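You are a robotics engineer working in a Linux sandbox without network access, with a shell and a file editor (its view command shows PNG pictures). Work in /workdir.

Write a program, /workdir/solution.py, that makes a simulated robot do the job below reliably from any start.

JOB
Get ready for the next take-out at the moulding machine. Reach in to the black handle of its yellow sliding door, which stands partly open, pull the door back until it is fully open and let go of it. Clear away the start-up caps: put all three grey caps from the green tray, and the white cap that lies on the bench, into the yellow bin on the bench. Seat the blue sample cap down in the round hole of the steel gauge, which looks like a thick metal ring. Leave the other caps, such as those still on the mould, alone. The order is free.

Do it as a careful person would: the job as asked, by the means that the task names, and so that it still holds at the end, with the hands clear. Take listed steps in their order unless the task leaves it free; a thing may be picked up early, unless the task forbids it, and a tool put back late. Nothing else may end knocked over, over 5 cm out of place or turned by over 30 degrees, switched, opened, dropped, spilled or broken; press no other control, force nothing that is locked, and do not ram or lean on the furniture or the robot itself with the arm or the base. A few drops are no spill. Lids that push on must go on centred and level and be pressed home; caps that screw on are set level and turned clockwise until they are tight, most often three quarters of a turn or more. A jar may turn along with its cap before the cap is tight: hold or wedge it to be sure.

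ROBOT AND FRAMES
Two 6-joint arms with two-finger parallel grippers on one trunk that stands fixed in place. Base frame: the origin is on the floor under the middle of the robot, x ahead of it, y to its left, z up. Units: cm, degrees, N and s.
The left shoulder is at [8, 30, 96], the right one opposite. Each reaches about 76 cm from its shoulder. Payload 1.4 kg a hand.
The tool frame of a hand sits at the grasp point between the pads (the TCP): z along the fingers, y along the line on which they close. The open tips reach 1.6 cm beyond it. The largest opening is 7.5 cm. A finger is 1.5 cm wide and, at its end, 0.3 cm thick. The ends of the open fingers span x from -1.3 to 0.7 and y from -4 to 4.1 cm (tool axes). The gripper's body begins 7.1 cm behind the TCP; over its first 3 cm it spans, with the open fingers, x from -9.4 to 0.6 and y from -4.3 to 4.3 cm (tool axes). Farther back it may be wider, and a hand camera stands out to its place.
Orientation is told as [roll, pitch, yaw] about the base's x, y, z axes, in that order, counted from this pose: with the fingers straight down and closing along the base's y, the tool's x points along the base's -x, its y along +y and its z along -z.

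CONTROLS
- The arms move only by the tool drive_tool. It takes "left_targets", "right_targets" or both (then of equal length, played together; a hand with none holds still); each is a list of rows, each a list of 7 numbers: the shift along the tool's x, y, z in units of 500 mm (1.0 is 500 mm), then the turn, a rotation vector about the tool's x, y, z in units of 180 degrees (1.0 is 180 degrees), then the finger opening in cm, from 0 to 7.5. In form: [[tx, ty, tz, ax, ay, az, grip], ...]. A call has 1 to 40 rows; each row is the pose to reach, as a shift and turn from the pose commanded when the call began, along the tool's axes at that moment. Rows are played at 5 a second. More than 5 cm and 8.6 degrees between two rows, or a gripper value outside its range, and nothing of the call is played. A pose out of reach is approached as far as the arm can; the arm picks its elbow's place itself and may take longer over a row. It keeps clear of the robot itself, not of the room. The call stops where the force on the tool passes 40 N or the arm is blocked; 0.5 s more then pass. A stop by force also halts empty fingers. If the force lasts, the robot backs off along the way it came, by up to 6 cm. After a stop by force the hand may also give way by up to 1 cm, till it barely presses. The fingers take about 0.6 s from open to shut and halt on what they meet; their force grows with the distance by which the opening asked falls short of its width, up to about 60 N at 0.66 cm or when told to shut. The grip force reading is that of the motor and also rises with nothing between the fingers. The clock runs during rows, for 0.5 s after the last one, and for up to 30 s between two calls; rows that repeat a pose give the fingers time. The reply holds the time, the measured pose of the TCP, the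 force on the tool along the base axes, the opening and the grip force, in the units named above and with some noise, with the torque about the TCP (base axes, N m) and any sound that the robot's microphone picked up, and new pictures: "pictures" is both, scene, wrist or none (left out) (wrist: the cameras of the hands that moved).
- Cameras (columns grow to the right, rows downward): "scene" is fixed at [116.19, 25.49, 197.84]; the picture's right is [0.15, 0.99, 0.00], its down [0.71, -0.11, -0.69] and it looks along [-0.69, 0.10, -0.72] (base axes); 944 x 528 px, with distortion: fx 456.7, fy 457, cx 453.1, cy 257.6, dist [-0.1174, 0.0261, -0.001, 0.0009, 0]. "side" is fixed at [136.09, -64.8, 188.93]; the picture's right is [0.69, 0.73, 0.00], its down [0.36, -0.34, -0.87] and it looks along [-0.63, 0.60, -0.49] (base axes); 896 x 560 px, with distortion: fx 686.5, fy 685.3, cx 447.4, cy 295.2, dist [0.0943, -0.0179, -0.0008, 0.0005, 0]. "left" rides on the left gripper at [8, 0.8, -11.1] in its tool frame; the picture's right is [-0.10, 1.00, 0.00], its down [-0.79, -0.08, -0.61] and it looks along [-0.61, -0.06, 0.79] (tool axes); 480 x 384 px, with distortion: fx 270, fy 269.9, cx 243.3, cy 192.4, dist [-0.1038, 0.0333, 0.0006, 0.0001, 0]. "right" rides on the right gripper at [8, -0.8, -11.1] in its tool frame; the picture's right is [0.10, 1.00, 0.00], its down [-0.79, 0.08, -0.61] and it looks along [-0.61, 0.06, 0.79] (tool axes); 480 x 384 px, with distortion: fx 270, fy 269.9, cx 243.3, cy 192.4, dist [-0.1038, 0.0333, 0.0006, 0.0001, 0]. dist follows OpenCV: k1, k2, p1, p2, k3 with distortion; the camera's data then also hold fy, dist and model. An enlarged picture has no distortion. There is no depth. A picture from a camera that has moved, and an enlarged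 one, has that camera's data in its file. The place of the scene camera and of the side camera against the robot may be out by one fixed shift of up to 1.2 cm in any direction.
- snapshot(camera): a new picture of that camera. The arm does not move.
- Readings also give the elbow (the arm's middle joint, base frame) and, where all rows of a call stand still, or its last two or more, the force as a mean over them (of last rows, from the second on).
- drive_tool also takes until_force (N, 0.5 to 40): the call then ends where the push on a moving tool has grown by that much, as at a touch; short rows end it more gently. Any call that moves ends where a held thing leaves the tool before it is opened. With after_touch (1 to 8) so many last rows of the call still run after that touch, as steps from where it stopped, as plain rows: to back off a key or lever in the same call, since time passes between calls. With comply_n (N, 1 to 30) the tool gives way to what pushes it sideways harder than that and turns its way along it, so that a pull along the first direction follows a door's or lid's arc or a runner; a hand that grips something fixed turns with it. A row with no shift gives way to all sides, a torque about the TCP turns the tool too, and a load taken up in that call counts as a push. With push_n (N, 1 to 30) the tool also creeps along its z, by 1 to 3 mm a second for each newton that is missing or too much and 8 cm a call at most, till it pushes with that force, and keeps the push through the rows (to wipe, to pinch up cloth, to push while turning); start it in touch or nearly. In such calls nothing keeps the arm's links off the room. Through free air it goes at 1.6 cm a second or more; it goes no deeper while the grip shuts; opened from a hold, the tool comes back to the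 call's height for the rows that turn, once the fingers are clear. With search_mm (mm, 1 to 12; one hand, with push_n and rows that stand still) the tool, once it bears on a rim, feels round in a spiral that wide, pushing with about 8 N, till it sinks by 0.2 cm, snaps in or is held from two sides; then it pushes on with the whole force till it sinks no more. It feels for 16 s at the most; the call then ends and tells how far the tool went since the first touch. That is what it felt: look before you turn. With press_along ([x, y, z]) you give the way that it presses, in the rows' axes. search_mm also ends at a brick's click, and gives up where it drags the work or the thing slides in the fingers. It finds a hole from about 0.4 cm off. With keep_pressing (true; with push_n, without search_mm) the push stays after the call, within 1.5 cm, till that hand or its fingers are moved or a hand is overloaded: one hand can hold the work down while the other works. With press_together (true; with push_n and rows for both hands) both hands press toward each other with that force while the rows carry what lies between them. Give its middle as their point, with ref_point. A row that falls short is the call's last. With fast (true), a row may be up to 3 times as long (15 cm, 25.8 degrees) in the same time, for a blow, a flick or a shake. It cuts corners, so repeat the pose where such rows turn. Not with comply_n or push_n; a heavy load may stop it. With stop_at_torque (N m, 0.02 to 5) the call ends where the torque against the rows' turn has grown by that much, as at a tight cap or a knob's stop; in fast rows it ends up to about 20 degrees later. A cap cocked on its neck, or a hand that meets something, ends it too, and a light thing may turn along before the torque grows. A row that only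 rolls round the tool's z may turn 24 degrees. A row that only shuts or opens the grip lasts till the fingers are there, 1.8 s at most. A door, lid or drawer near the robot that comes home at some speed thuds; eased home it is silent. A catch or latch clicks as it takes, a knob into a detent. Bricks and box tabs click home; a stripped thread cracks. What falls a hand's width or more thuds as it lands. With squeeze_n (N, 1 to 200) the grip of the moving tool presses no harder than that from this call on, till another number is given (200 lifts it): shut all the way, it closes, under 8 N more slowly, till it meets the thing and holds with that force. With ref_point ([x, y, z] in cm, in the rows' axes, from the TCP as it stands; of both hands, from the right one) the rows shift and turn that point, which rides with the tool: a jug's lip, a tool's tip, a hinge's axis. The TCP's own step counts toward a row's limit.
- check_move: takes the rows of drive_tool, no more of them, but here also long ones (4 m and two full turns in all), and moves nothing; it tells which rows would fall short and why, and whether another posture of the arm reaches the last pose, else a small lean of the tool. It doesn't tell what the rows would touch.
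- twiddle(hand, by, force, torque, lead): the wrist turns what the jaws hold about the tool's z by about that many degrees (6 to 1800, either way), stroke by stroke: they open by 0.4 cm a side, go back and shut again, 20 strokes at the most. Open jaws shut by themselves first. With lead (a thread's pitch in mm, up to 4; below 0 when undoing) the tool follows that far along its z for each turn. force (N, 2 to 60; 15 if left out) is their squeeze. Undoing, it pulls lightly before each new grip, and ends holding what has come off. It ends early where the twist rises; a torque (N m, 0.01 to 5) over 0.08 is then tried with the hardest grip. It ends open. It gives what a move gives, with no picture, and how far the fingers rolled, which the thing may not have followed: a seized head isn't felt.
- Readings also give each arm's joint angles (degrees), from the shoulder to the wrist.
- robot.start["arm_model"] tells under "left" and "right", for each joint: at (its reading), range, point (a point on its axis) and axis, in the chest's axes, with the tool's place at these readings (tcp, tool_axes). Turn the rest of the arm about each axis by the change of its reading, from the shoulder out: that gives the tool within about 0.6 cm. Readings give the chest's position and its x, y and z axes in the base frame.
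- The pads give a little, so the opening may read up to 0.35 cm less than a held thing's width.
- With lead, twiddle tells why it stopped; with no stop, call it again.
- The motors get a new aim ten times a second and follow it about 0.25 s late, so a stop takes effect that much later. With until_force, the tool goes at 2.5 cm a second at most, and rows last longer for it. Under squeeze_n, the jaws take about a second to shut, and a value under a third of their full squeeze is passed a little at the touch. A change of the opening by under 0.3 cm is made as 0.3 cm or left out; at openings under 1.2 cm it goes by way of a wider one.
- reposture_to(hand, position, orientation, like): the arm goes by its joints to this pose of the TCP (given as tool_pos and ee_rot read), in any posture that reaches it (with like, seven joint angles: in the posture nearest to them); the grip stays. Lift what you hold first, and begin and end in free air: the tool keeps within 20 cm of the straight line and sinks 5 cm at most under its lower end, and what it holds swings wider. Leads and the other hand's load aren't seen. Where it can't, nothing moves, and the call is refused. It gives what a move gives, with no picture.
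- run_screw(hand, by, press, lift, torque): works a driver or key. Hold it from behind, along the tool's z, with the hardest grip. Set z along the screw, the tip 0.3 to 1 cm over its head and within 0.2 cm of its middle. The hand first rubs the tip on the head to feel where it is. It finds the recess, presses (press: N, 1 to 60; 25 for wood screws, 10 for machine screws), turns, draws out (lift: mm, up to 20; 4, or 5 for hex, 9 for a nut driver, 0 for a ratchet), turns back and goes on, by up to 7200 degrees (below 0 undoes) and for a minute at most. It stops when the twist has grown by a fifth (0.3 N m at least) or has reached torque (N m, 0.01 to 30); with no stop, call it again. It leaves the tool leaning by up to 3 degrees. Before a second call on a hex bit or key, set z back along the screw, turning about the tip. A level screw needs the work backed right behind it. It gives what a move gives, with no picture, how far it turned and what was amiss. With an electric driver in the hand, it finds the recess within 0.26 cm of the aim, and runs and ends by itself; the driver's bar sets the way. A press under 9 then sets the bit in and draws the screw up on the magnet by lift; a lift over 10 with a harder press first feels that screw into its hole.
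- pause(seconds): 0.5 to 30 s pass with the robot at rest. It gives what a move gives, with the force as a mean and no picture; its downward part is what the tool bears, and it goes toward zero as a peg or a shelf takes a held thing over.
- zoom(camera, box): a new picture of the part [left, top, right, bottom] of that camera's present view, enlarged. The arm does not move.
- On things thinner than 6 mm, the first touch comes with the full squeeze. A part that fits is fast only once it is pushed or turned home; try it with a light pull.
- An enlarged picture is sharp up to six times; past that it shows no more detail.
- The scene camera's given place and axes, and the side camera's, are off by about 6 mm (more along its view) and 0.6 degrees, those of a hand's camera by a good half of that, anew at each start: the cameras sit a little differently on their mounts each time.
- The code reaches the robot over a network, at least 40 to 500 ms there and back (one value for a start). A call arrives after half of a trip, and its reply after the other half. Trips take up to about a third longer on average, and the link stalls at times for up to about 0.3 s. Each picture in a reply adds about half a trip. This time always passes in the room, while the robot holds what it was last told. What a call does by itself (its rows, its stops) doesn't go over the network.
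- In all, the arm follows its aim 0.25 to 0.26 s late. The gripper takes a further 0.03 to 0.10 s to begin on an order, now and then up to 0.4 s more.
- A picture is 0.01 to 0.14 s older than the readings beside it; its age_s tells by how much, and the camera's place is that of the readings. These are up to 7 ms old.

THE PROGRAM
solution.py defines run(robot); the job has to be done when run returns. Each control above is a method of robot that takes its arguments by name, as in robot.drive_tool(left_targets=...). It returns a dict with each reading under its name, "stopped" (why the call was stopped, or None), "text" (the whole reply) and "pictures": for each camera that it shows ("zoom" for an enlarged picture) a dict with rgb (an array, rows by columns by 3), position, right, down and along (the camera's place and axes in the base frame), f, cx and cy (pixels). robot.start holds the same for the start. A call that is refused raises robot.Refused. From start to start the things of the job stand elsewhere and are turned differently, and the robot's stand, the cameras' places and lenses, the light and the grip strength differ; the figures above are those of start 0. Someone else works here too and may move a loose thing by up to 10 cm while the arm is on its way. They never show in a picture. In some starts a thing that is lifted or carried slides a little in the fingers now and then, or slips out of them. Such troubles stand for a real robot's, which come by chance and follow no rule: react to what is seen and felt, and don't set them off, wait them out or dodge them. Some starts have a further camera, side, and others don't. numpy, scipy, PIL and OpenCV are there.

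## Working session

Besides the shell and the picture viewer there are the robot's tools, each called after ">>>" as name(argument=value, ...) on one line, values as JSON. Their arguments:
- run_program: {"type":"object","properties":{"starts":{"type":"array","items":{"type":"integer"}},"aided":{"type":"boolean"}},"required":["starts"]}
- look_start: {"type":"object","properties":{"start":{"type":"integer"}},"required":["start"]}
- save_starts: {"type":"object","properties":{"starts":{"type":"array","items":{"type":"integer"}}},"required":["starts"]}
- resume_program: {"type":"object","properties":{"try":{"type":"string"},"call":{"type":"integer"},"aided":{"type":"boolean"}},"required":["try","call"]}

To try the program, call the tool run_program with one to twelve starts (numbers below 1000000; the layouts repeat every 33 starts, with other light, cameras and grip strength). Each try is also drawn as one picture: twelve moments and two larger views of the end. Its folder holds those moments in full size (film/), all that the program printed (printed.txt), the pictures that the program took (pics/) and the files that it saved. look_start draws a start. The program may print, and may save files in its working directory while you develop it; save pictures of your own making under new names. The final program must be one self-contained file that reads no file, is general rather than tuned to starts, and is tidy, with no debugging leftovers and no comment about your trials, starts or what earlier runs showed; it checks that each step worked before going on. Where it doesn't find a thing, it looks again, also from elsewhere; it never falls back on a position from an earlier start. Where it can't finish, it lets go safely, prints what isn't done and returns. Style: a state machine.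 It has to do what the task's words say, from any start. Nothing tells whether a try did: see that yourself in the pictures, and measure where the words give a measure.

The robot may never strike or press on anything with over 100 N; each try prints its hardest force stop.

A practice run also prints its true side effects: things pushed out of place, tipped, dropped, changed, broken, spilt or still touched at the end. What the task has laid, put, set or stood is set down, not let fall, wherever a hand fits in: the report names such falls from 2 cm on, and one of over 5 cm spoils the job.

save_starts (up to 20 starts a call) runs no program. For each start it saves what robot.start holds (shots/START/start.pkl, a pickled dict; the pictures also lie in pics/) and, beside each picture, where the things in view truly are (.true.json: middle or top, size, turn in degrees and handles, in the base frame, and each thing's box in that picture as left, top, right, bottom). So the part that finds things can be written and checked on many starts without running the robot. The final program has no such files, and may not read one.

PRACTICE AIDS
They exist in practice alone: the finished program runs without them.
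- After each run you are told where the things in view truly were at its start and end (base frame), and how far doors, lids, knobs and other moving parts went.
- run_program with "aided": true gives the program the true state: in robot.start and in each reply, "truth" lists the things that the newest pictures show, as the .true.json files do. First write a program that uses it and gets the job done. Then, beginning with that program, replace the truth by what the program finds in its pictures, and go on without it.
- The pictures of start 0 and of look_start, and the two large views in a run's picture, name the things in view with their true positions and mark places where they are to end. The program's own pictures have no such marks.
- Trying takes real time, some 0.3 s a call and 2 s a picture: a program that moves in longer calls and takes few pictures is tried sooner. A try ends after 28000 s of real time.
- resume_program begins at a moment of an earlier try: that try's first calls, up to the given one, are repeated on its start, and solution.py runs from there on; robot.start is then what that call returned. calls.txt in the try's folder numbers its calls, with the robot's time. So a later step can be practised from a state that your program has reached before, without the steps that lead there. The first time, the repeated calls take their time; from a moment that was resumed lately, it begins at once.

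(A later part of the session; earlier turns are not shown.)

```bash
cd /workdir && cat parts/2_vision*
```

```text
# ----------------------------------------------------------------------------- the filter

class Belief:
    """Small corrections to all frames, with their joint covariance."""

    def __init__(self):
        self.mean, self.cov = np.zeros(0), np.zeros((0, 0))

    def grow(self):
        self.mean, self.cov = np.pad(self.mean, (0, 6)), np.pad(self.cov, (0, 6))
        return np.arange(len(self.mean) - 6, len(self.mean))


class Frame:
    """A pose in its parent's frame: a nominal one, and a shift and turn that the filter estimates."""

    def __init__(self, belief, nominal, shift=0.0, degrees=0.0, parent=None):
        self.belief, self.slot = belief, belief.grow()
        self.reset(nominal, shift, degrees, parent)

    def reset(self, nominal, shift=0.0, degrees=0.0, parent=None):
        self.nominal, self.parent = nominal, parent
        self.belief.mean[self.slot] = self.belief.cov[self.slot] = self.belief.cov[:, self.slot] = 0
        self.loosen(shift, degrees)

    def loosen(self, shift=0.0, degrees=0.0):
        self.belief.cov[self.slot, self.slot] += np.r_[shift * np.ones(3), np.radians(degrees) * np.ones(3)] ** 2

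    def correction(self):
        values = self.belief.mean[self.slot]
        return pose(values[:3], cv2.Rodrigues(values[3:])[0])

    @property
    def own(self):
        return self.nominal @ self.correction()

    @property
    def pose(self):
        return self.parent.pose @ self.own if self.parent else self.own

    @property
    def place(self):
        return place(self.pose)

    def slots(self):
        return np.r_[self.slot, self.parent.slots()] if self.parent else self.slot


class Thing(Frame):
    """Something with a shape; its frame lies in the middle of its underside."""

    def __init__(self, belief, kind, shape, *args, **kwargs):
        super().__init__(belief, *args, **kwargs)
        self.kind, self.shape = kind, shape
        self.lost = False       # a camera should have seen it at its place, and did not
        self.seen = False       # the newest picture showed it
        self.fallen = False     # it slipped from a hand, and may lie either way up
        self.sightings = 0

    def holds(self, point, margin=0.0):
        """Whether a point lies within the outer wall, seen from above."""
        return self.shape.beyond(carry(inverse(self.pose), np.atleast_2d(point)))[0] < margin


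# ----------------------------------------------------------------------------- pictures

def camera_pose(picture):
    return pose(picture["position"], Rotation.from_matrix(
        np.c_[picture["right"], picture["down"], picture["along"]]).as_matrix())


def sample(image, pixels):
    """Values of an image at pixel places of any array shape; zero outside."""
    grid = pixels.astype(np.float32).reshape(-1, pixels.shape[-2], 2)
    return cv2.remap(image, grid, None, cv2.INTER_LINEAR).reshape(pixels.shape[:-1] + image.shape[2:])


def ramp(value, low, high):
    return np.clip((value - low) / (high - low), 0, 1)


def tint(rgb, colour):
    """How clearly pixels have a colour, from 0 to 1."""
    red, green, blue = np.moveaxis(np.log(rgb + 8), -1, 0)
    if colour == "yellow":
        return ramp(green - blue, 0.3, 0.6) * ramp(red - green, -0.2, -0.05)
    if colour == "green":
        return ramp(green - red, 0.2, 0.45) * ramp(green - blue, 0.0, 0.15)
    return ramp(blue - red, 0.4, 0.7) * ramp(blue - green, 0.15, 0.35)


def grain(image, blur, weak):
    """The direction of the edges at each pixel, as a vector at twice its angle; short where they are weak."""
    soft = np.sqrt(image)
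    gx, gy = cv2.Sobel(soft, -1, 1, 0, scale=1 / 8), cv2.Sobel(soft, -1, 0, 1, scale=1 / 8)
    tensor = np.stack([(gx * gx - gy * gy).sum(-1), (2 * gx * gy).sum(-1), (gx * gx + gy * gy).sum(-1)], -1)
    tensor = cv2.GaussianBlur(tensor, (0, 0), blur)
    return tensor[..., :2] / (tensor[..., 2:] + weak)


class View:
    """A picture with its camera, and a mask of the parts that the robot does not hide."""

    def __init__(self, picture, camera):
        self.camera = camera
        self.focal = np.array([picture["f"], picture.get("fy", picture["f"])], float)
        self.centre = np.array([picture["cx"], picture["cy"]], float)
        self.lens = np.array(picture.get("dist", np.zeros(5)), float)
        self.image = cv2.GaussianBlur(np.asarray(picture["rgb"], np.float32), (0, 0), 0.8)
        self.grain = grain(self.image, 1.0, 0.01)
        self.free = np.ones(self.image.shape[:2], np.float32)

    def project(self, points):
        """Pixel places of points in the base frame; far outside for points behind the camera."""
        local = carry(inverse(self.camera.pose), points)
        depth = np.maximum(local[..., 2], 0.05)
        x, y = local[..., 0] / depth, local[..., 1] / depth
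        k1, k2, p1, p2, _ = self.lens
        r2 = np.minimum(x * x + y * y, 2.5)
        gain = 1 + r2 * (k1 + r2 * k2)
        bent = np.stack([x * gain + p1 * 2 * np.clip(x * y, -2, 2) + p2 * (r2 + 2 * np.minimum(x * x, 2.5)),
                         y * gain + p2 * 2 * np.clip(x * y, -2, 2) + p1 * (r2 + 2 * np.minimum(y * y, 2.5))], -1)
        return np.clip(bent * self.focal + self.centre, -9000, 9000)

    def scale(self, point):
        """Pixels to the centimetre at a point."""
        return self.focal[0] / length(point - place(self.camera.pose))

    def shows(self, points):
        return sample(self.free, self.project(points)) > 0.99

    def hide(self, corners, margin):
        """Mask a convex piece, widened by a margin in cm."""
        if (carry(inverse(self.camera.pose), corners)[:, 2] > 0.5).all():
            hull = cv2.convexHull(np.round(self.project(corners)).astype(np.int32))
            cv2.fillConvexPoly(self.free, hull, 0)
            cv2.polylines(self.free, [hull], True, 0, int(2 * margin * self.scale(corners.mean(0))) + 1)

    def from_above(self, height, area, cell):
        """The picture and its mask, laid out on a level plane: rows along x, columns along y."""
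        x, y = np.meshgrid(np.arange(area[0], area[1], cell), np.arange(area[2], area[3], cell), indexing="ij")
        pixels = self.project(np.stack([x, y, np.full_like(x, height)], -1))
        return sample(self.image, pixels), (sample(self.free, pixels) > 0.99).astype(np.float32)


# ----------------------------------------------------------------------------- finding things

class Plan:
    """The directions of a picture's edges and its colours, as if all lay on one level plane."""

    def __init__(self, view, height, area, cell):
        image, free = view.from_above(height, area, cell / 2)
        self.image, self.free = image[::2, ::2], cv2.erode(free, np.ones((5, 5), np.uint8))[::2, ::2]
        self.grain = grain(cv2.GaussianBlur(image, (0, 0), 0.7), 1.2, 0.02)[::2, ::2] * self.free[..., None]
        self.corner, self.cell = np.array([area[0], area[2]]), cell

    def total(self, layer, points, weights):
        """For each cell, the weighted mean of a layer over points set off from it."""
        cells = points[:, :2] / self.cell
        reach = int(np.abs(cells).max()) + 2
        kernel, whole = np.zeros((2 * reach + 1,) * 2, np.float32), np.floor(cells).astype(int)
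        for step in ((0, 0), (0, 1), (1, 0), (1, 1)):
            share = (1 - np.abs(cells - whole - step)).prod(1)
            np.add.at(kernel, tuple((whole + step + reach).T), weights * share / len(points))
        return cv2.filter2D(np.ascontiguousarray(layer, np.float32), -1, kernel, borderType=cv2.BORDER_CONSTANT)

    def outline(self, points, normals):
        """For each cell, how well the edges round it follow an outline; one at best."""
        double = 2 * np.arctan2(normals[:, 0], normals[:, 1])
        fit = self.total(self.grain[..., 0], points, np.cos(double)) + self.total(self.grain[..., 1], points, np.sin(double))
        return fit / np.maximum(self.total(self.free, points, 1.0), 0.65)

    def ring(self, radius):
        normals = spin(2, np.arange(0, 360, 3.0))[..., 0]
        return self.outline(radius * normals, normals)

    def peaks(self, score, least, spacing):
        """Places (x, y) of the best cells, best first."""
        score, found = score.copy(), []
        while score.max() > least and len(found) < 20:
            i, j = np.unravel_index(score.argmax(), score.shape)
            found.append(self.corner + self.cell * np.array([i, j]))
            cv2.circle(score, (int(j), int(i)), int(spacing / self.cell), -1, -1)
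        return found


def find_box(view, shape, colour, area):
    """The rough pose of the tray or the bin, by the colour and edges of its rim; None if not seen."""
    image, free = view.from_above(BENCH + shape.height, area, 1.0)
    patch = cv2.blur(tint(image, colour) * free * ramp(image.max(-1), 30, 70), (15, 15))
    if patch.max() < 0.25:
        return None
    best = (0.0, None)
    for _ in range(2):
        i, j = np.unravel_index(patch.argmax(), patch.shape)
        cv2.circle(patch, (int(j), int(i)), 25, 0, -1)
        x, y = area[0] + i, area[2] + j
        plan = Plan(view, BENCH + shape.height, (x - 32, x + 32, y - 32, y + 32), 0.5)
        coloured, rim = tint(plan.image, colour) * plan.free, shape.plan - shape.wall / 2 * shape.outward
        for heading in np.arange(0, 180, 3.0):
            R = spin(2, heading)
            seen = np.maximum(plan.total(plan.free, rim @ R.T, 1.0), 0.5)
            score = plan.outline(rim @ R.T, shape.outward @ R.T) * (plan.total(coloured, rim @ R.T, 1.0) / seen) ** 2
            if score.max() > best[0]:
                best = (score.max(), pose((*plan.peaks(score, 0, 99)[0], BENCH), R))
        if best[0] > 0.55 or patch.max() < 0.25:
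            break
    return best[1] if best[0] > 0.3 else None


def find_rounds(view, area):
    """Candidates for the gauge and for caps: lists of places (x, y)."""
    top, face, foot = (Plan(view, BENCH + z, area, 0.25) for z in (CAP.height + 0.2, GAUGE.height, 0.25))
    gauges = (face.ring(4.55) + face.ring(2.98)) * 0.42 + foot.ring(4.6) * 0.16
    caps = top.ring(2.75) * 0.75 + foot.ring(2.78) * 0.25
    return face.peaks(gauges, 0.45, 6.0), top.peaks(caps, 0.42, 1.2)


def cap_colour(view, T):
    """Blue or plain for a cap at this pose; None if that spot has another colour."""
    points = carry(T, np.vstack([CAP.plan[::2] * share for share in (0.25, 0.55, 0.8)]) + CAP.height * UP)
    rgb = sample(view.image, view.project(points))[view.shows(points)]
    if len(rgb) < 15 or tint(rgb, "green").mean() > 0.6 or tint(rgb, "yellow").mean() > 0.6:
        return None
    return "blue" if tint(rgb, "blue").mean() > 0.4 else "plain"


# ----------------------------------------------------------------------------- fitting edges

def visible_edges(view, thing, others):
    """Which edge points of a thing the view can show."""
    shape, eye = thing.shape, place(view.camera.pose)
    sight = carry(inverse(thing.pose), eye[None]) - shape.points
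    facing = (sight * shape.normals).sum(1) / length(sight[:, :2])
    points = carry(thing.pose, shape.points)
    ok = ((shape.kinds != FOOT) | (facing > 0.25)) & view.shows(points)
    for other in others:
        if other is not thing and ok.any():
            start, end = carry(inverse(other.pose), points), carry(inverse(other.pose), eye[None])
            rise = np.maximum(end[:, 2] - start[:, 2], 0.1)
            under, over = (np.clip((z - start[:, 2]) / rise, 0, 1) for z in (0, other.shape.height))
            beyond = other.shape.beyond(start + np.linspace(under, over, 8)[..., None] * (end - start))
            ok &= ~((beyond.min(0) < 0.2) & (beyond.max(0) > -other.shape.wall - 0.2) & (over > 0.004))
            if under.max() > 0:
                ok &= ~((beyond[0] < 0) & (under > 0))
    return ok


def edge_normals(view, thing, chosen):
    """Pixel places of edge points, their outward normals in the picture, and half their band widths."""
    shape, T = thing.shape, thing.pose
    points = shape.points[chosen]
    pixels = view.project(carry(T, points))
    along = view.project(carry(T, points + 0.05 * shape.tangents[chosen])) - pixels
    outward = view.project(carry(T, points + 0.05 * shape.normals[chosen])) - pixels
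    normals = along[:, ::-1] * (1, -1) / (length(along)[:, None] + 1e-9)
    across = (outward * normals).sum(1)
    widths = shape.widths[chosen]
    return pixels, normals * np.where(across < 0, -1, 1)[:, None], np.where(
        widths > 0, np.maximum(np.abs(across) * widths * 10, 0.9), 0)


def match_edges(view, thing, chosen, reach):
    """Seek each edge point along its normal: the places found, the normals, and weights from 0 to 1."""
    pixels, normals, half = edge_normals(view, thing, chosen)
    offsets = np.linspace(-reach, reach, 25)
    sideways = normals[:, ::-1] * (1, -1)

    def colours(at):
        spots = pixels[:, None] + at[..., None] * normals[:, None]
        return sum(sample(view.image, spots + k * sideways[:, None]) for k in (-1.5, 0, 1.5)) / 3

    def contrast(at):
        outer, inner = colours(at + 0.7), colours(at - 0.7)
        if thing.shape.kinds[0] == DARK:
            return 60 * np.maximum(np.log((outer.max(-1) + 10) / (inner.max(-1) + 10)), 0) * ramp(inner.max(-1), 150, 90)
        if thing.shape.kinds[0] == PAINT:
            return np.maximum((inner - outer) @ (0.5, 0.5, -1.0), 0)
        return length(outer - inner)

    strength = ((np.sqrt(contrast(offsets - half[:, None]) + 2) + np.sqrt(contrast(offsets + half[:, None]) + 2)) / 2) ** 2 - 2
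    strength *= sample(view.free, pixels[:, None] + offsets[:, None] * normals[:, None]) > 0.99
    best = np.argmax(strength * np.exp(-(offsets / reach) ** 2), 1)
    inner = np.clip(best, 1, len(offsets) - 2)
    before, peak, after = (strength[np.arange(len(best)), inner + k] for k in (-1, 0, 1))
    fraction = np.clip((before - after) / (2 * np.minimum(before + after - 2 * peak, -1e-3)), -1, 1)
    found = offsets[inner] + fraction * (offsets[1] - offsets[0])
    return pixels + found[:, None] * normals, normals, np.maximum(peak, 0) / (peak + 8) * (best == inner)


def agreement(view, thing, chosen):
    """For each edge point, how well the picture's edges run along it there: one at best, zero by chance."""
    pixels, normals, half = edge_normals(view, thing, chosen)
    double = np.c_[normals[:, 0] ** 2 - normals[:, 1] ** 2, 2 * normals[:, 0] * normals[:, 1]]
    return sum((sample(view.grain, pixels + side * half[:, None] * normals) * double).sum(1) for side in (-1, 1)) / 2


class Fit:
    """One update of the belief from one picture.  It changes the mean; keep() or undo() ends it."""

    def __init__(self, view, things, others=()):
        self.view, self.things, self.others, self.belief = view, things, others, view.camera.belief
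        self.prior = self.belief.mean.copy()
        slots = np.unique(np.concatenate([frame.slots() for frame in (view.camera, *things)]))
        self.slots = slots[self.belief.cov[slots, slots] > 0]
        self.information = np.zeros((len(self.slots),) * 2)
        self.quality, self.footing, self.share = (dict.fromkeys(things, 0.0) for _ in range(3))

    def solve(self, chosen, targets, normals, weights, reach):
        """Move the mean so that the chosen edge points meet their targets; gives the misses left."""
        mean, slots = self.belief.mean, self.slots

        def misses():
            points = np.vstack([carry(thing.pose, thing.shape.points[ok]) for thing, ok in chosen.items()])
            return ((self.view.project(points) - targets) * normals).sum(1)

        miss, slope = misses(), np.zeros((len(targets), len(slots)))
        for column, slot in enumerate(slots):
            mean[slot] += 1e-4
            slope[:, column] = (misses() - miss) / 1e-4
            mean[slot] -= 1e-4
        at_prior, left = miss - slope @ (mean - self.prior)[slots], miss
        for share in (1.0, 0.6, 0.35, 0.25):
            trust = weights / (1 + (left / max(share * reach, 0.6)) ** 2) ** 2
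            self.information = slope.T @ (trust[:, None] * slope)
            self.pull = -np.linalg.solve(np.eye(len(slots)) + self.information @ self.belief.cov[np.ix_(slots, slots)],
                                         slope.T @ (trust * at_prior))
            change = self.belief.cov[:, slots] @ self.pull
            left = at_prior + slope @ change[slots]
        mean[:] = self.prior + change
        return left

    def surprise(self):
        """How unlikely the change was beforehand, as a squared number of standard deviations."""
        return float(self.pull @ (self.belief.mean - self.prior)[self.slots])

    def seed(self, sightings):
        """Start from rough poses at which things were found in this picture."""
        chosen, targets, normals = {}, [], []
        for thing, T in sightings.items():
            points = carry(T, thing.shape.points)
            chosen[thing] = (thing.shape.kinds == RIM) & self.view.shows(points)
            targets.append(self.view.project(points[chosen[thing]]))
            along = self.view.project(points + 0.05 * thing.shape.tangents @ axes(T).T)[chosen[thing]] - targets[-1]
            normals.append(along[:, ::-1] * (1, -1) / (length(along)[:, None] + 1e-9))
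        weights = np.concatenate([np.full(ok.sum(), (0.8 / self.view.scale(thing.place)) ** 2) for thing, ok in chosen.items()])
        for _ in range(3):
            self.solve(chosen, np.vstack(targets), np.vstack(normals), weights, 999)
        return self

    def refine(self, reaches):
        """Follow the edges in the picture, seeking them over fewer and fewer pixels."""
        for reach in reaches:
            chosen = {thing: ok for thing in self.things if (ok := visible_edges(self.view, thing, self.others)).sum() > 5}
            if not chosen:
                break
            targets, normals, weights = map(np.concatenate, zip(*(
                match_edges(self.view, thing, ok, reach) for thing, ok in chosen.items())))
            main = np.concatenate([thing.shape.kinds[ok] != FOOT for thing, ok in chosen.items()])
            self.solve(chosen, targets, normals, weights * np.where(main, 0.6, 0.2), reach)
        for thing, ok in chosen.items():
            main = ok & (thing.shape.kinds != FOOT)
            self.share[thing] = main.sum() / (thing.shape.kinds != FOOT).sum()
            self.quality[thing], self.footing[thing] = (
                agreement(self.view, thing, part).mean() if part.any() else 0.0 for part in (main, ok & ~main))
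        return self

    def keep(self):
        cov, slots = self.belief.cov, self.slots
        gain = np.linalg.solve(np.eye(len(slots)) + self.information @ cov[np.ix_(slots, slots)], self.information)
        cov -= cov[:, slots] @ gain @ cov[slots]
        cov[:] = (cov + cov.T) / 2

    def undo(self):
        self.belief.mean[:len(self.prior)] = self.prior
```

```bash
cd /workdir && cat parts/3_door* parts/4_scene*
```

```text
# ----------------------------------------------------------------------------- the door

class Door(Frame):
    """The sliding door.  Its frame has the base's axes and lies in the middle of the handle's bar."""

    HEIGHT = 122.2                                      # of the bar's middle above the floor
    FACE, FRONT, WINDOW = 5.1, 6.3, -10.8               # y of the yellow face; x of its front edge and of the window
    BOTTOM, SILL, LINTEL = -39.6, -13.0, 35.6           # z of the door's lower edge and of the window's edges
    HANDLE = np.array([[0, FACE, -11.6], [0, 0, -8.4], [0, 0, 8.4], [0, FACE, 11.6]])
    RADIUS = 1.55
    RANGE = (5.0, 33.0, HEIGHT - 2.5), (90.0, 80.0, HEIGHT + 2.5)
    WALL = 3.0                                          # y beyond which everything counts as machine

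    def __init__(self, belief):
        super().__init__(belief, pose(self.RANGE[1]))
        self.shape, self.found = None, False

    @property
    def wall(self):
        return self.place[1] + self.WALL

    @classmethod
    def borders(cls, step):
        """Points along the borders of the yellow face, and their outward normals."""
        lines = (((cls.FRONT, cls.BOTTOM + 2), (cls.FRONT, cls.LINTEL), (1, 0)),
                 ((cls.WINDOW, cls.SILL + 2), (cls.WINDOW, cls.LINTEL - 2), (-1, 0)),
                 ((cls.WINDOW - 2, cls.SILL), (cls.WINDOW - 25, cls.SILL), (0, 1)),
                 ((cls.WINDOW - 2, cls.LINTEL), (cls.WINDOW - 15, cls.LINTEL), (0, -1)),
                 ((cls.FRONT - 2, cls.BOTTOM), (cls.FRONT - 17, cls.BOTTOM), (0, -1)))
        rows = np.vstack([np.linspace((*a, *normal), (*b, *normal), int(length(np.subtract(b, a)) / step) + 1)
                          for a, b, normal in lines])
        return np.insert(rows[:, :2], 1, cls.FACE, 1), np.insert(rows[:, 2:], 1, 0, 1)

    @classmethod
    def spine(cls, step):
        """Points along the middle of the handle, and its direction at each."""
        pieces = [(np.linspace(a, b, int(length(b - a) / step) + 2)[1:-1], (b - a) / length(b - a))
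                  for a, b in zip(cls.HANDLE, cls.HANDLE[1:])]
        return np.vstack([points for points, _ in pieces]), np.vstack([points * 0 + way for points, way in pieces])

    def outline(self, eye):
        """The edges of the yellow paint, as seen from a point in the door's frame."""
        points, normals = self.borders(1.2)
        sight = (eye - points) / length(eye - points)[:, None]
        spine, along = self.spine(0.7)
        open_view = length(np.cross(spine - points[:, None], sight[:, None])).min(1) > self.RADIUS + 0.5
        rows = [np.c_[points, np.cross(normals, (0, 1, 0)), normals][open_view]]
        aside = np.cross(along, eye - spine)
        aside /= length(aside)[:, None]
        for normals in (aside, -aside):
            points = spine - self.RADIUS * normals
            behind = eye + (points - eye) * ((self.FACE - eye[1]) / (points[:, 1] - eye[1]))[:, None]
            sight = (eye - points) / length(eye - points)[:, None]
            alone = length(np.cross(spine - points[:, None], sight[:, None])).min(1) > self.RADIUS - 0.1
            rows.append(np.c_[points, along, normals][alone & (behind[:, 0] < self.FRONT - 0.4) & (behind[:, 0] > self.WINDOW + 0.4)])
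        rows = np.vstack(rows)
        return Edges([np.c_[rows, np.tile((0, PAINT), (len(rows), 1))]])

    def seek(self, view):
        """The handle's place at which the picture best shows the door's pattern of yellow; None if it does not."""
        paint = tint(view.image, "yellow") * ramp(view.image.max(-1), 50, 90) * 2 - 1
        layers = np.dstack([cv2.GaussianBlur(paint, (0, 0), 1.5) * view.free, view.free])
        (points, normals), spine = self.borders(4.0), self.spine(1.5)[0]
        probes = np.vstack([points + k * normals for k in (-0.6, -1.5, -4.0, 0.6, 1.8, 4.5)] + [spine])
        signs = np.r_[np.repeat((1, 1, 1, -1, -1, -1), len(points)), np.full(len(spine), -3)]

        def cost(places):
            seen = sample(layers, view.project(places[:, None] + probes))
            return -(seen[..., 0] @ signs) / np.maximum(seen[..., 1] @ np.abs(signs) + 20, 130)

        at, least = search(cost, *self.RANGE, 4800, 7)
        return at if least < -0.45 else None

    def fit(self, view):
        """Follow the edges from the present pose; tells whether they fit."""
        fit, reach = Fit(view, [self]), view.scale(self.place)
        for reaches in ((2 * reach, 2 * reach, reach), (reach, reach / 2, 3, 2)):
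            self.shape = self.outline(place(view.camera.pose) - self.place)
            fit.refine(reaches)
        good = fit.quality[self] > 0.68 and fit.share[self] > 0.25
        fit.keep() if good else fit.undo()
        return good

    def observe(self, view):
        """Find the door in a picture of a hand's camera, first where it was; tells whether it is seen."""
        self.loosen(0.7)
        if self.found and self.fit(view):
            return True
        at, last = self.seek(view), self.pose
        if at is not None:
            self.reset(pose(at), 2.0)
            if self.fit(view):
                self.found = True
                return True
            self.reset(last, 1.0)
        return False

    def clearance(self, points):
        """Distance of points from the machine's side and from the handle."""
        x, y, z = np.moveaxis(points - self.place.astype(points.dtype), -1, 0)
        handle = np.sqrt(x ** 2 + np.minimum(y, 0) ** 2 + np.maximum(np.abs(z) - 11, 0) ** 2) - self.RADIUS
        return np.minimum(self.WALL - y, handle)


# ----------------------------------------------------------------------------- what is where

GOOD_FIT, SURE_FIT = 0.58, 0.7          # enough to follow a thing, and enough to believe in a new one
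BALL = np.vstack([np.eye(3), -np.eye(3), block((-0.6, 0.6), (-0.6, 0.6), (-0.6, 0.6))])


class Find(NamedTuple):
    """Where a shape appears in a picture, whether that is sure, and how well it fits."""
    pose: np.ndarray
    sure: bool
    score: float


class Scene:
    """The things on the bench and the true poses of hands and cameras, as the pictures show them."""

    def __init__(self, start, arms):
        self.belief, self.arms, self.things, self.held = Belief(), arms, [], None
        self.door = Door(self.belief)
        self.hands = {side: Frame(self.belief, arms[side].pose, 0.35, 2.0) for side in SIDES}
        self.last_look = {side: arms[side].pose for side in SIDES}
        self.cameras = {}
        for name, picture in start["pictures"].items():
            if name in SIDES:
                mount = inverse(arms[name].pose) @ camera_pose(picture)
                self.cameras[name] = Frame(self.belief, mount, 0.3, 0.35, parent=self.hands[name])
            else:
                self.cameras[name] = Frame(self.belief, camera_pose(picture), 0.9, 0.5)
        self.trial = Thing(self.belief, "trial", CAP, pose())
        self.calibrated, self.most_in_bin = set(), 0

    def all(self, kind):
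        return [thing for thing in self.things if thing.kind == kind and not thing.lost]

    def one(self, kind):
        return next(iter(self.all(kind)), None)

    def standing(self):
        return [thing for thing in self.things if not thing.lost]

    def floor_at(self, point):
        """The height at which a cap stands at this place."""
        under = [thing for thing in self.all("tray") + self.all("bin") + self.all("gauge")
                 if thing.holds(point, -thing.shape.wall - 1.0)]
        return BENCH + (under[0].shape.floor if under else 0.0)

    def hand(self, side):
        """Where a hand truly is."""
        return self.arms[side].pose @ self.hands[side].correction()

    def reading_for(self, side, T):
        """What a hand's pose reads when it truly is at T."""
        return T @ inverse(self.hands[side].correction())

    def view(self, name, picture):
        """Wrap a new picture and mask the robot in it."""
        for side in SIDES:
            self.hands[side].nominal = self.arms[side].pose
        view = View(picture, self.cameras[name])
        if name in SIDES:
            self.hands[name].nominal = camera_pose(picture) @ inverse(self.cameras[name].nominal)
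            self.drift(name)
            if name not in self.calibrated and "dist" in picture:
                self.calibrate(name, view)
        for side in SIDES:
            T, own = self.hands[side].pose, side == name
            for part in hand_parts(self.arms[side].gap, camera=not own):
                view.hide(carry(T, part), 0.2 if own else 1.5)
            if not own:
                for centre, radius in zip(place_arm(side, self.arms[side].joints)[1], LINK_RADIUS):
                    view.hide(centre + radius * BALL, 1.0)
        return view

    def drift(self, side):
        """A hand's error changes with its posture: let the estimate fade with the way since the last look."""
        before, now = self.last_look[side], self.hands[side].nominal
        way = length(place(now) - place(before)) + 40 * length(turn_between(before, now)) + 1
        kept, slot, belief = np.exp(-way / np.repeat((90.0, 600.0), 3)), self.hands[side].slot, self.belief
        belief.mean[slot] *= kept
        belief.cov[slot] *= kept[:, None]
        belief.cov[:, slot] *= kept
        self.hands[side].loosen(0.35 * np.sqrt(1 - kept[:3] ** 2), 2.0 * np.sqrt(1 - kept[3:] ** 2))
        self.last_look[side] = now

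    def calibrate(self, side, view):
        """Find how the camera sits on the hand, from the outlines of the fingers."""
        self.trial.shape = finger_edges(self.arms[side].gap)
        self.trial.reset(pose(), parent=self.hands[side])
        fit = Fit(view, [self.trial]).refine((18, 14, 10, 7, 5, 3, 3))
        if fit.quality[self.trial] > 0.65:
            fit.keep()
            self.calibrated.add(side)
        else:
            fit.undo()

    def observe(self, view, focus=None):
        """Update everything from a view.  The place of the thing in focus is taken from this view alone."""
        eye = view.camera.pose
        area = np.array(WORK_AREA)
        if view.camera.parent:
            reach = min(45.0, 3.2 * (eye[2, 3] - BENCH))
            area = np.clip(np.repeat(place(eye)[:2], 2) + reach * np.array([-1, 1, -1, 1]),
                           np.repeat(area[0::2], 2), np.repeat(area[1::2], 2))
        area[3] = min(area[3], self.door.wall - 2)
        for thing in self.things:
            thing.seen = False
        if self.held:
            self.observe_held(view)
        if focus:
            focus.loosen((0.7, 0.7, 0), (0, 0, 0 if focus.shape.round else 2))
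        self.observe_boxes(view, area)
        if min(area[1] - area[0], area[3] - area[2]) > 10:
            self.observe_rounds(view, area)

    def observe_held(self, view):
        """Fit the cap in the hand, which may have slid there, and then mask it."""
        cap = self.held
        if view.camera.parent is cap.parent:
            cap.loosen((0.3, 0.1, 0.3), (4, 8, 0))
            fit = Fit(view, [cap]).refine((20, 14, 10, 7, 5, 3, 2))
            cap.seen = fit.quality[cap] > GOOD_FIT and fit.share[cap] > 0.3
            fit.keep() if cap.seen else fit.undo()
        view.hide(carry(cap.pose, CAP_POINTS), 0.15 if cap.seen else 0.8)

    def observe_boxes(self, view, area):
        sightings = {}
        for kind, shape, colour in (("tray", TRAY, "green"), ("bin", BIN, "yellow")):
            if view.camera.pose[2, 3] > BENCH + shape.height + 14 and (T := find_box(view, shape, colour, area)) is not None:
                self.claim(kind, self.confirm(view, shape, T), sightings)
        self.absorb(view, sightings, self.all("tray") + self.all("bin"))

    def claim(self, kind, find, sightings):
        """Take a find for the only thing of its kind, unless that plainly stands elsewhere."""
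        thing = next((thing for thing in self.things if thing.kind == kind), None)
        if find and find.sure and not thing:
            thing = self.add(kind, find.pose)
        if find and thing and length(thing.place - place(find.pose)) < (3.5 if not find.sure else 99 if thing.lost else 15):
            flipped = axes(find.pose)[:, 0] @ axes(thing.pose)[:, 0] < 0
            sightings[thing] = find._replace(pose=find.pose @ pose(axes=spin(2, 180 * flipped)))

    def observe_rounds(self, view, area):
        gauges, caps = find_rounds(view, area)
        sightings, finds, binned, taken = {}, [], [], []
        for xy in gauges[:3]:
            if not sightings and not any(box.holds((*xy, 0), 2.0) for box in self.all("tray") + self.all("bin")):
                self.claim("gauge", self.confirm(view, GAUGE, pose((*xy, BENCH))), sightings)
        rings = [place(find.pose) for find in sightings.values()] or [gauge.place for gauge in self.all("gauge")]
        caps = [self.confirm(view, CAP, pose((*xy, self.floor_at((*xy, 0))))) for xy in caps]
        for find in sorted(filter(None, caps), key=lambda find: -find.score):
            at, colour = place(find.pose), cap_colour(view, find.pose)
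            if colour and all(length(at - other) > 4.8 for other in taken + rings * (colour == "plain")):
                taken.append(at)
                if colour == "plain" and any(box.holds(at) for box in self.all("bin")):
                    binned.append(at)
                else:
                    finds.append((colour, find))
        self.pair_caps(view, finds, sightings)
        self.absorb(view, sightings, self.all("gauge") + self.all("plain") + self.all("blue"))
        self.note_binned(binned)

    def pair_caps(self, view, finds, sightings):
        """Tell which known cap each find is: the one at its place, else one that has left its place, else a new one."""
        for limit in (2.8, 99.0):
            while pairs := [(gap, k, n) for k, (colour, find) in enumerate(finds) for n, cap in enumerate(self.things)
                            if cap.kind == colour and cap not in sightings
                            and (gap := length(cap.place - place(find.pose))) < limit
                            and (limit < 3 or find.sure and (cap.lost or gap < 15 and self.in_plain_sight(view, cap)))]:
                _, k, n = min(pairs)
                sightings[self.things[n]] = finds.pop(k)[1]
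        for colour, find in finds:
            if find.sure:
                sightings[self.add(colour, find.pose)] = find

    def note_binned(self, places):
        """Move the caps known to be in the bin to where caps are seen there."""
        caps = self.all("binned")
        self.most_in_bin = max(self.most_in_bin, len(places))
        while places and caps:
            _, k, n = min((length(cap.place - at), k, n) for k, at in enumerate(places) for n, cap in enumerate(caps))
            self.leave_in_bin(caps.pop(n), places.pop(k))
        for at in places:
            self.leave_in_bin(self.add("binned", pose(at)), at)

    def leave_in_bin(self, cap, at):
        box = self.one("bin")
        cap.kind, cap.lost = "binned", False
        cap.reset(inverse(box.pose) @ pose((*at[:2], BENCH + BIN.floor)), parent=box)

    def take(self, cap, side, aside):
        """A hand has shut on a cap, which now lies so far aside along the closing line."""
        hand = self.hand(side)
        own = inverse(hand) @ pose(cap.place, spin(2, np.degrees(np.arctan2(-hand[0, 1], hand[1, 1]))))
        own[1, 3] = aside
        cap.reset(own, parent=self.hands[side])
        self.things.remove(cap)
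        self.held = cap

    def let_go(self, side):
        """The cap has left the hand; it is expected right below."""
        cap, self.held = self.held, None
        middle = carry(self.hand(side) @ cap.own, MIDDLE)[0]
        self.things.append(cap)
        self.put(cap, pose(middle), 1.0)
        return cap

    def add(self, kind, T):
        thing = Thing(self.belief, kind, {"tray": TRAY, "bin": BIN, "gauge": GAUGE}.get(kind, CAP), T)
        self.things.append(thing)
        self.put(thing, T, 3.0)
        return thing

    def put(self, thing, T, spread):
        """Forget where a thing was: it stands level at about this pose."""
        heading = 0.0 if thing.shape.round else np.degrees(np.arctan2(T[1, 0], T[0, 0]))
        height = self.floor_at(place(T)) if thing.shape is CAP else BENCH
        thing.reset(pose((T[0, 3], T[1, 3], height), spin(2, heading)),
                    (spread, spread, 0.05), (0, 0, 0 if thing.shape.round else 3 * spread))
        thing.lost = False

    def in_plain_sight(self, view, thing):
        """Whether this view would surely show the thing at its place."""
        sight = place(view.camera.pose) - thing.place - thing.shape.height * UP
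        rim = visible_edges(view, thing, self.standing())[thing.shape.kinds == RIM]
        return sight[2] > 0.35 * length(sight) and rim.mean() > (0.75 if thing.shape.round else 0.45)

    def confirm(self, view, shape, T):
        """Fit a shape to the edges near a rough pose; None if it does not fit."""
        sight = place(view.camera.pose) - place(T) - shape.height * UP
        if sight[2] < 0.27 * length(sight):
            return None
        self.trial.shape = shape
        self.trial.reset(T, (1.0, 1.0, 0.15), (0, 0, 0 if shape.round else 3))
        reach = float(np.clip((0.35 if shape.round else 0.8) * view.scale(place(T)), 3, 12))
        others = [thing for thing in self.standing() if thing.shape is not shape and thing.shape.height >= shape.height]
        fit = Fit(view, [self.trial], others).refine(np.geomspace(reach, 2, 4))
        seen = inverse(view.camera.pose) @ self.trial.pose
        fit.undo()
        quality, share = fit.quality[self.trial], fit.share[self.trial] / (1.0 if shape.round else 0.7)
        if quality < GOOD_FIT or share < 0.45:
            return None
        return Find(view.camera.pose @ seen, quality > SURE_FIT and share > 0.7, quality + 0.5 * fit.footing[self.trial])

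    def absorb(self, view, sightings, expected):
        """Fit the sighted things, and the others expected in view, all together with the camera."""
        fresh = set()
        for thing, find in list(sightings.items()):
            fit = Fit(view, [thing]).seed({thing: find.pose})
            moved = fit.surprise() > 16
            fit.undo()
            if thing.lost or moved and find.sure:
                self.put(thing, find.pose, 3.0)
                fresh.add(thing)
            elif moved:
                del sightings[thing]
        things = list(sightings) + [thing for thing in expected if thing not in sightings]
        while things:
            fit = Fit(view, things, self.standing())
            seeds = {thing: find.pose for thing, find in sightings.items() if thing in things}
            fit = fit.seed(seeds).refine((6, 4, 3, 2, 2)) if seeds else fit.refine((14, 10, 7, 5, 3, 2, 2))
            poor = [thing for thing in things if fit.quality[thing] < GOOD_FIT or fit.share[thing] < 0.2]
            if not any(fit.share[thing] for thing in poor):
                fit.keep()
                things = [thing for thing in things if thing not in poor]
                break
            fit.undo()
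            for thing in poor:
                if thing in sightings and sightings[thing].sure and thing not in fresh:
                    self.put(thing, sightings[thing].pose, 3.0)
                    fresh.add(thing)
                else:
                    things.remove(thing)
        for thing in things:
            thing.seen, thing.sightings = True, thing.sightings + 1
        for thing in expected:
            if not thing.seen and thing not in sightings and self.in_plain_sight(view, thing):
                thing.lost = True
```

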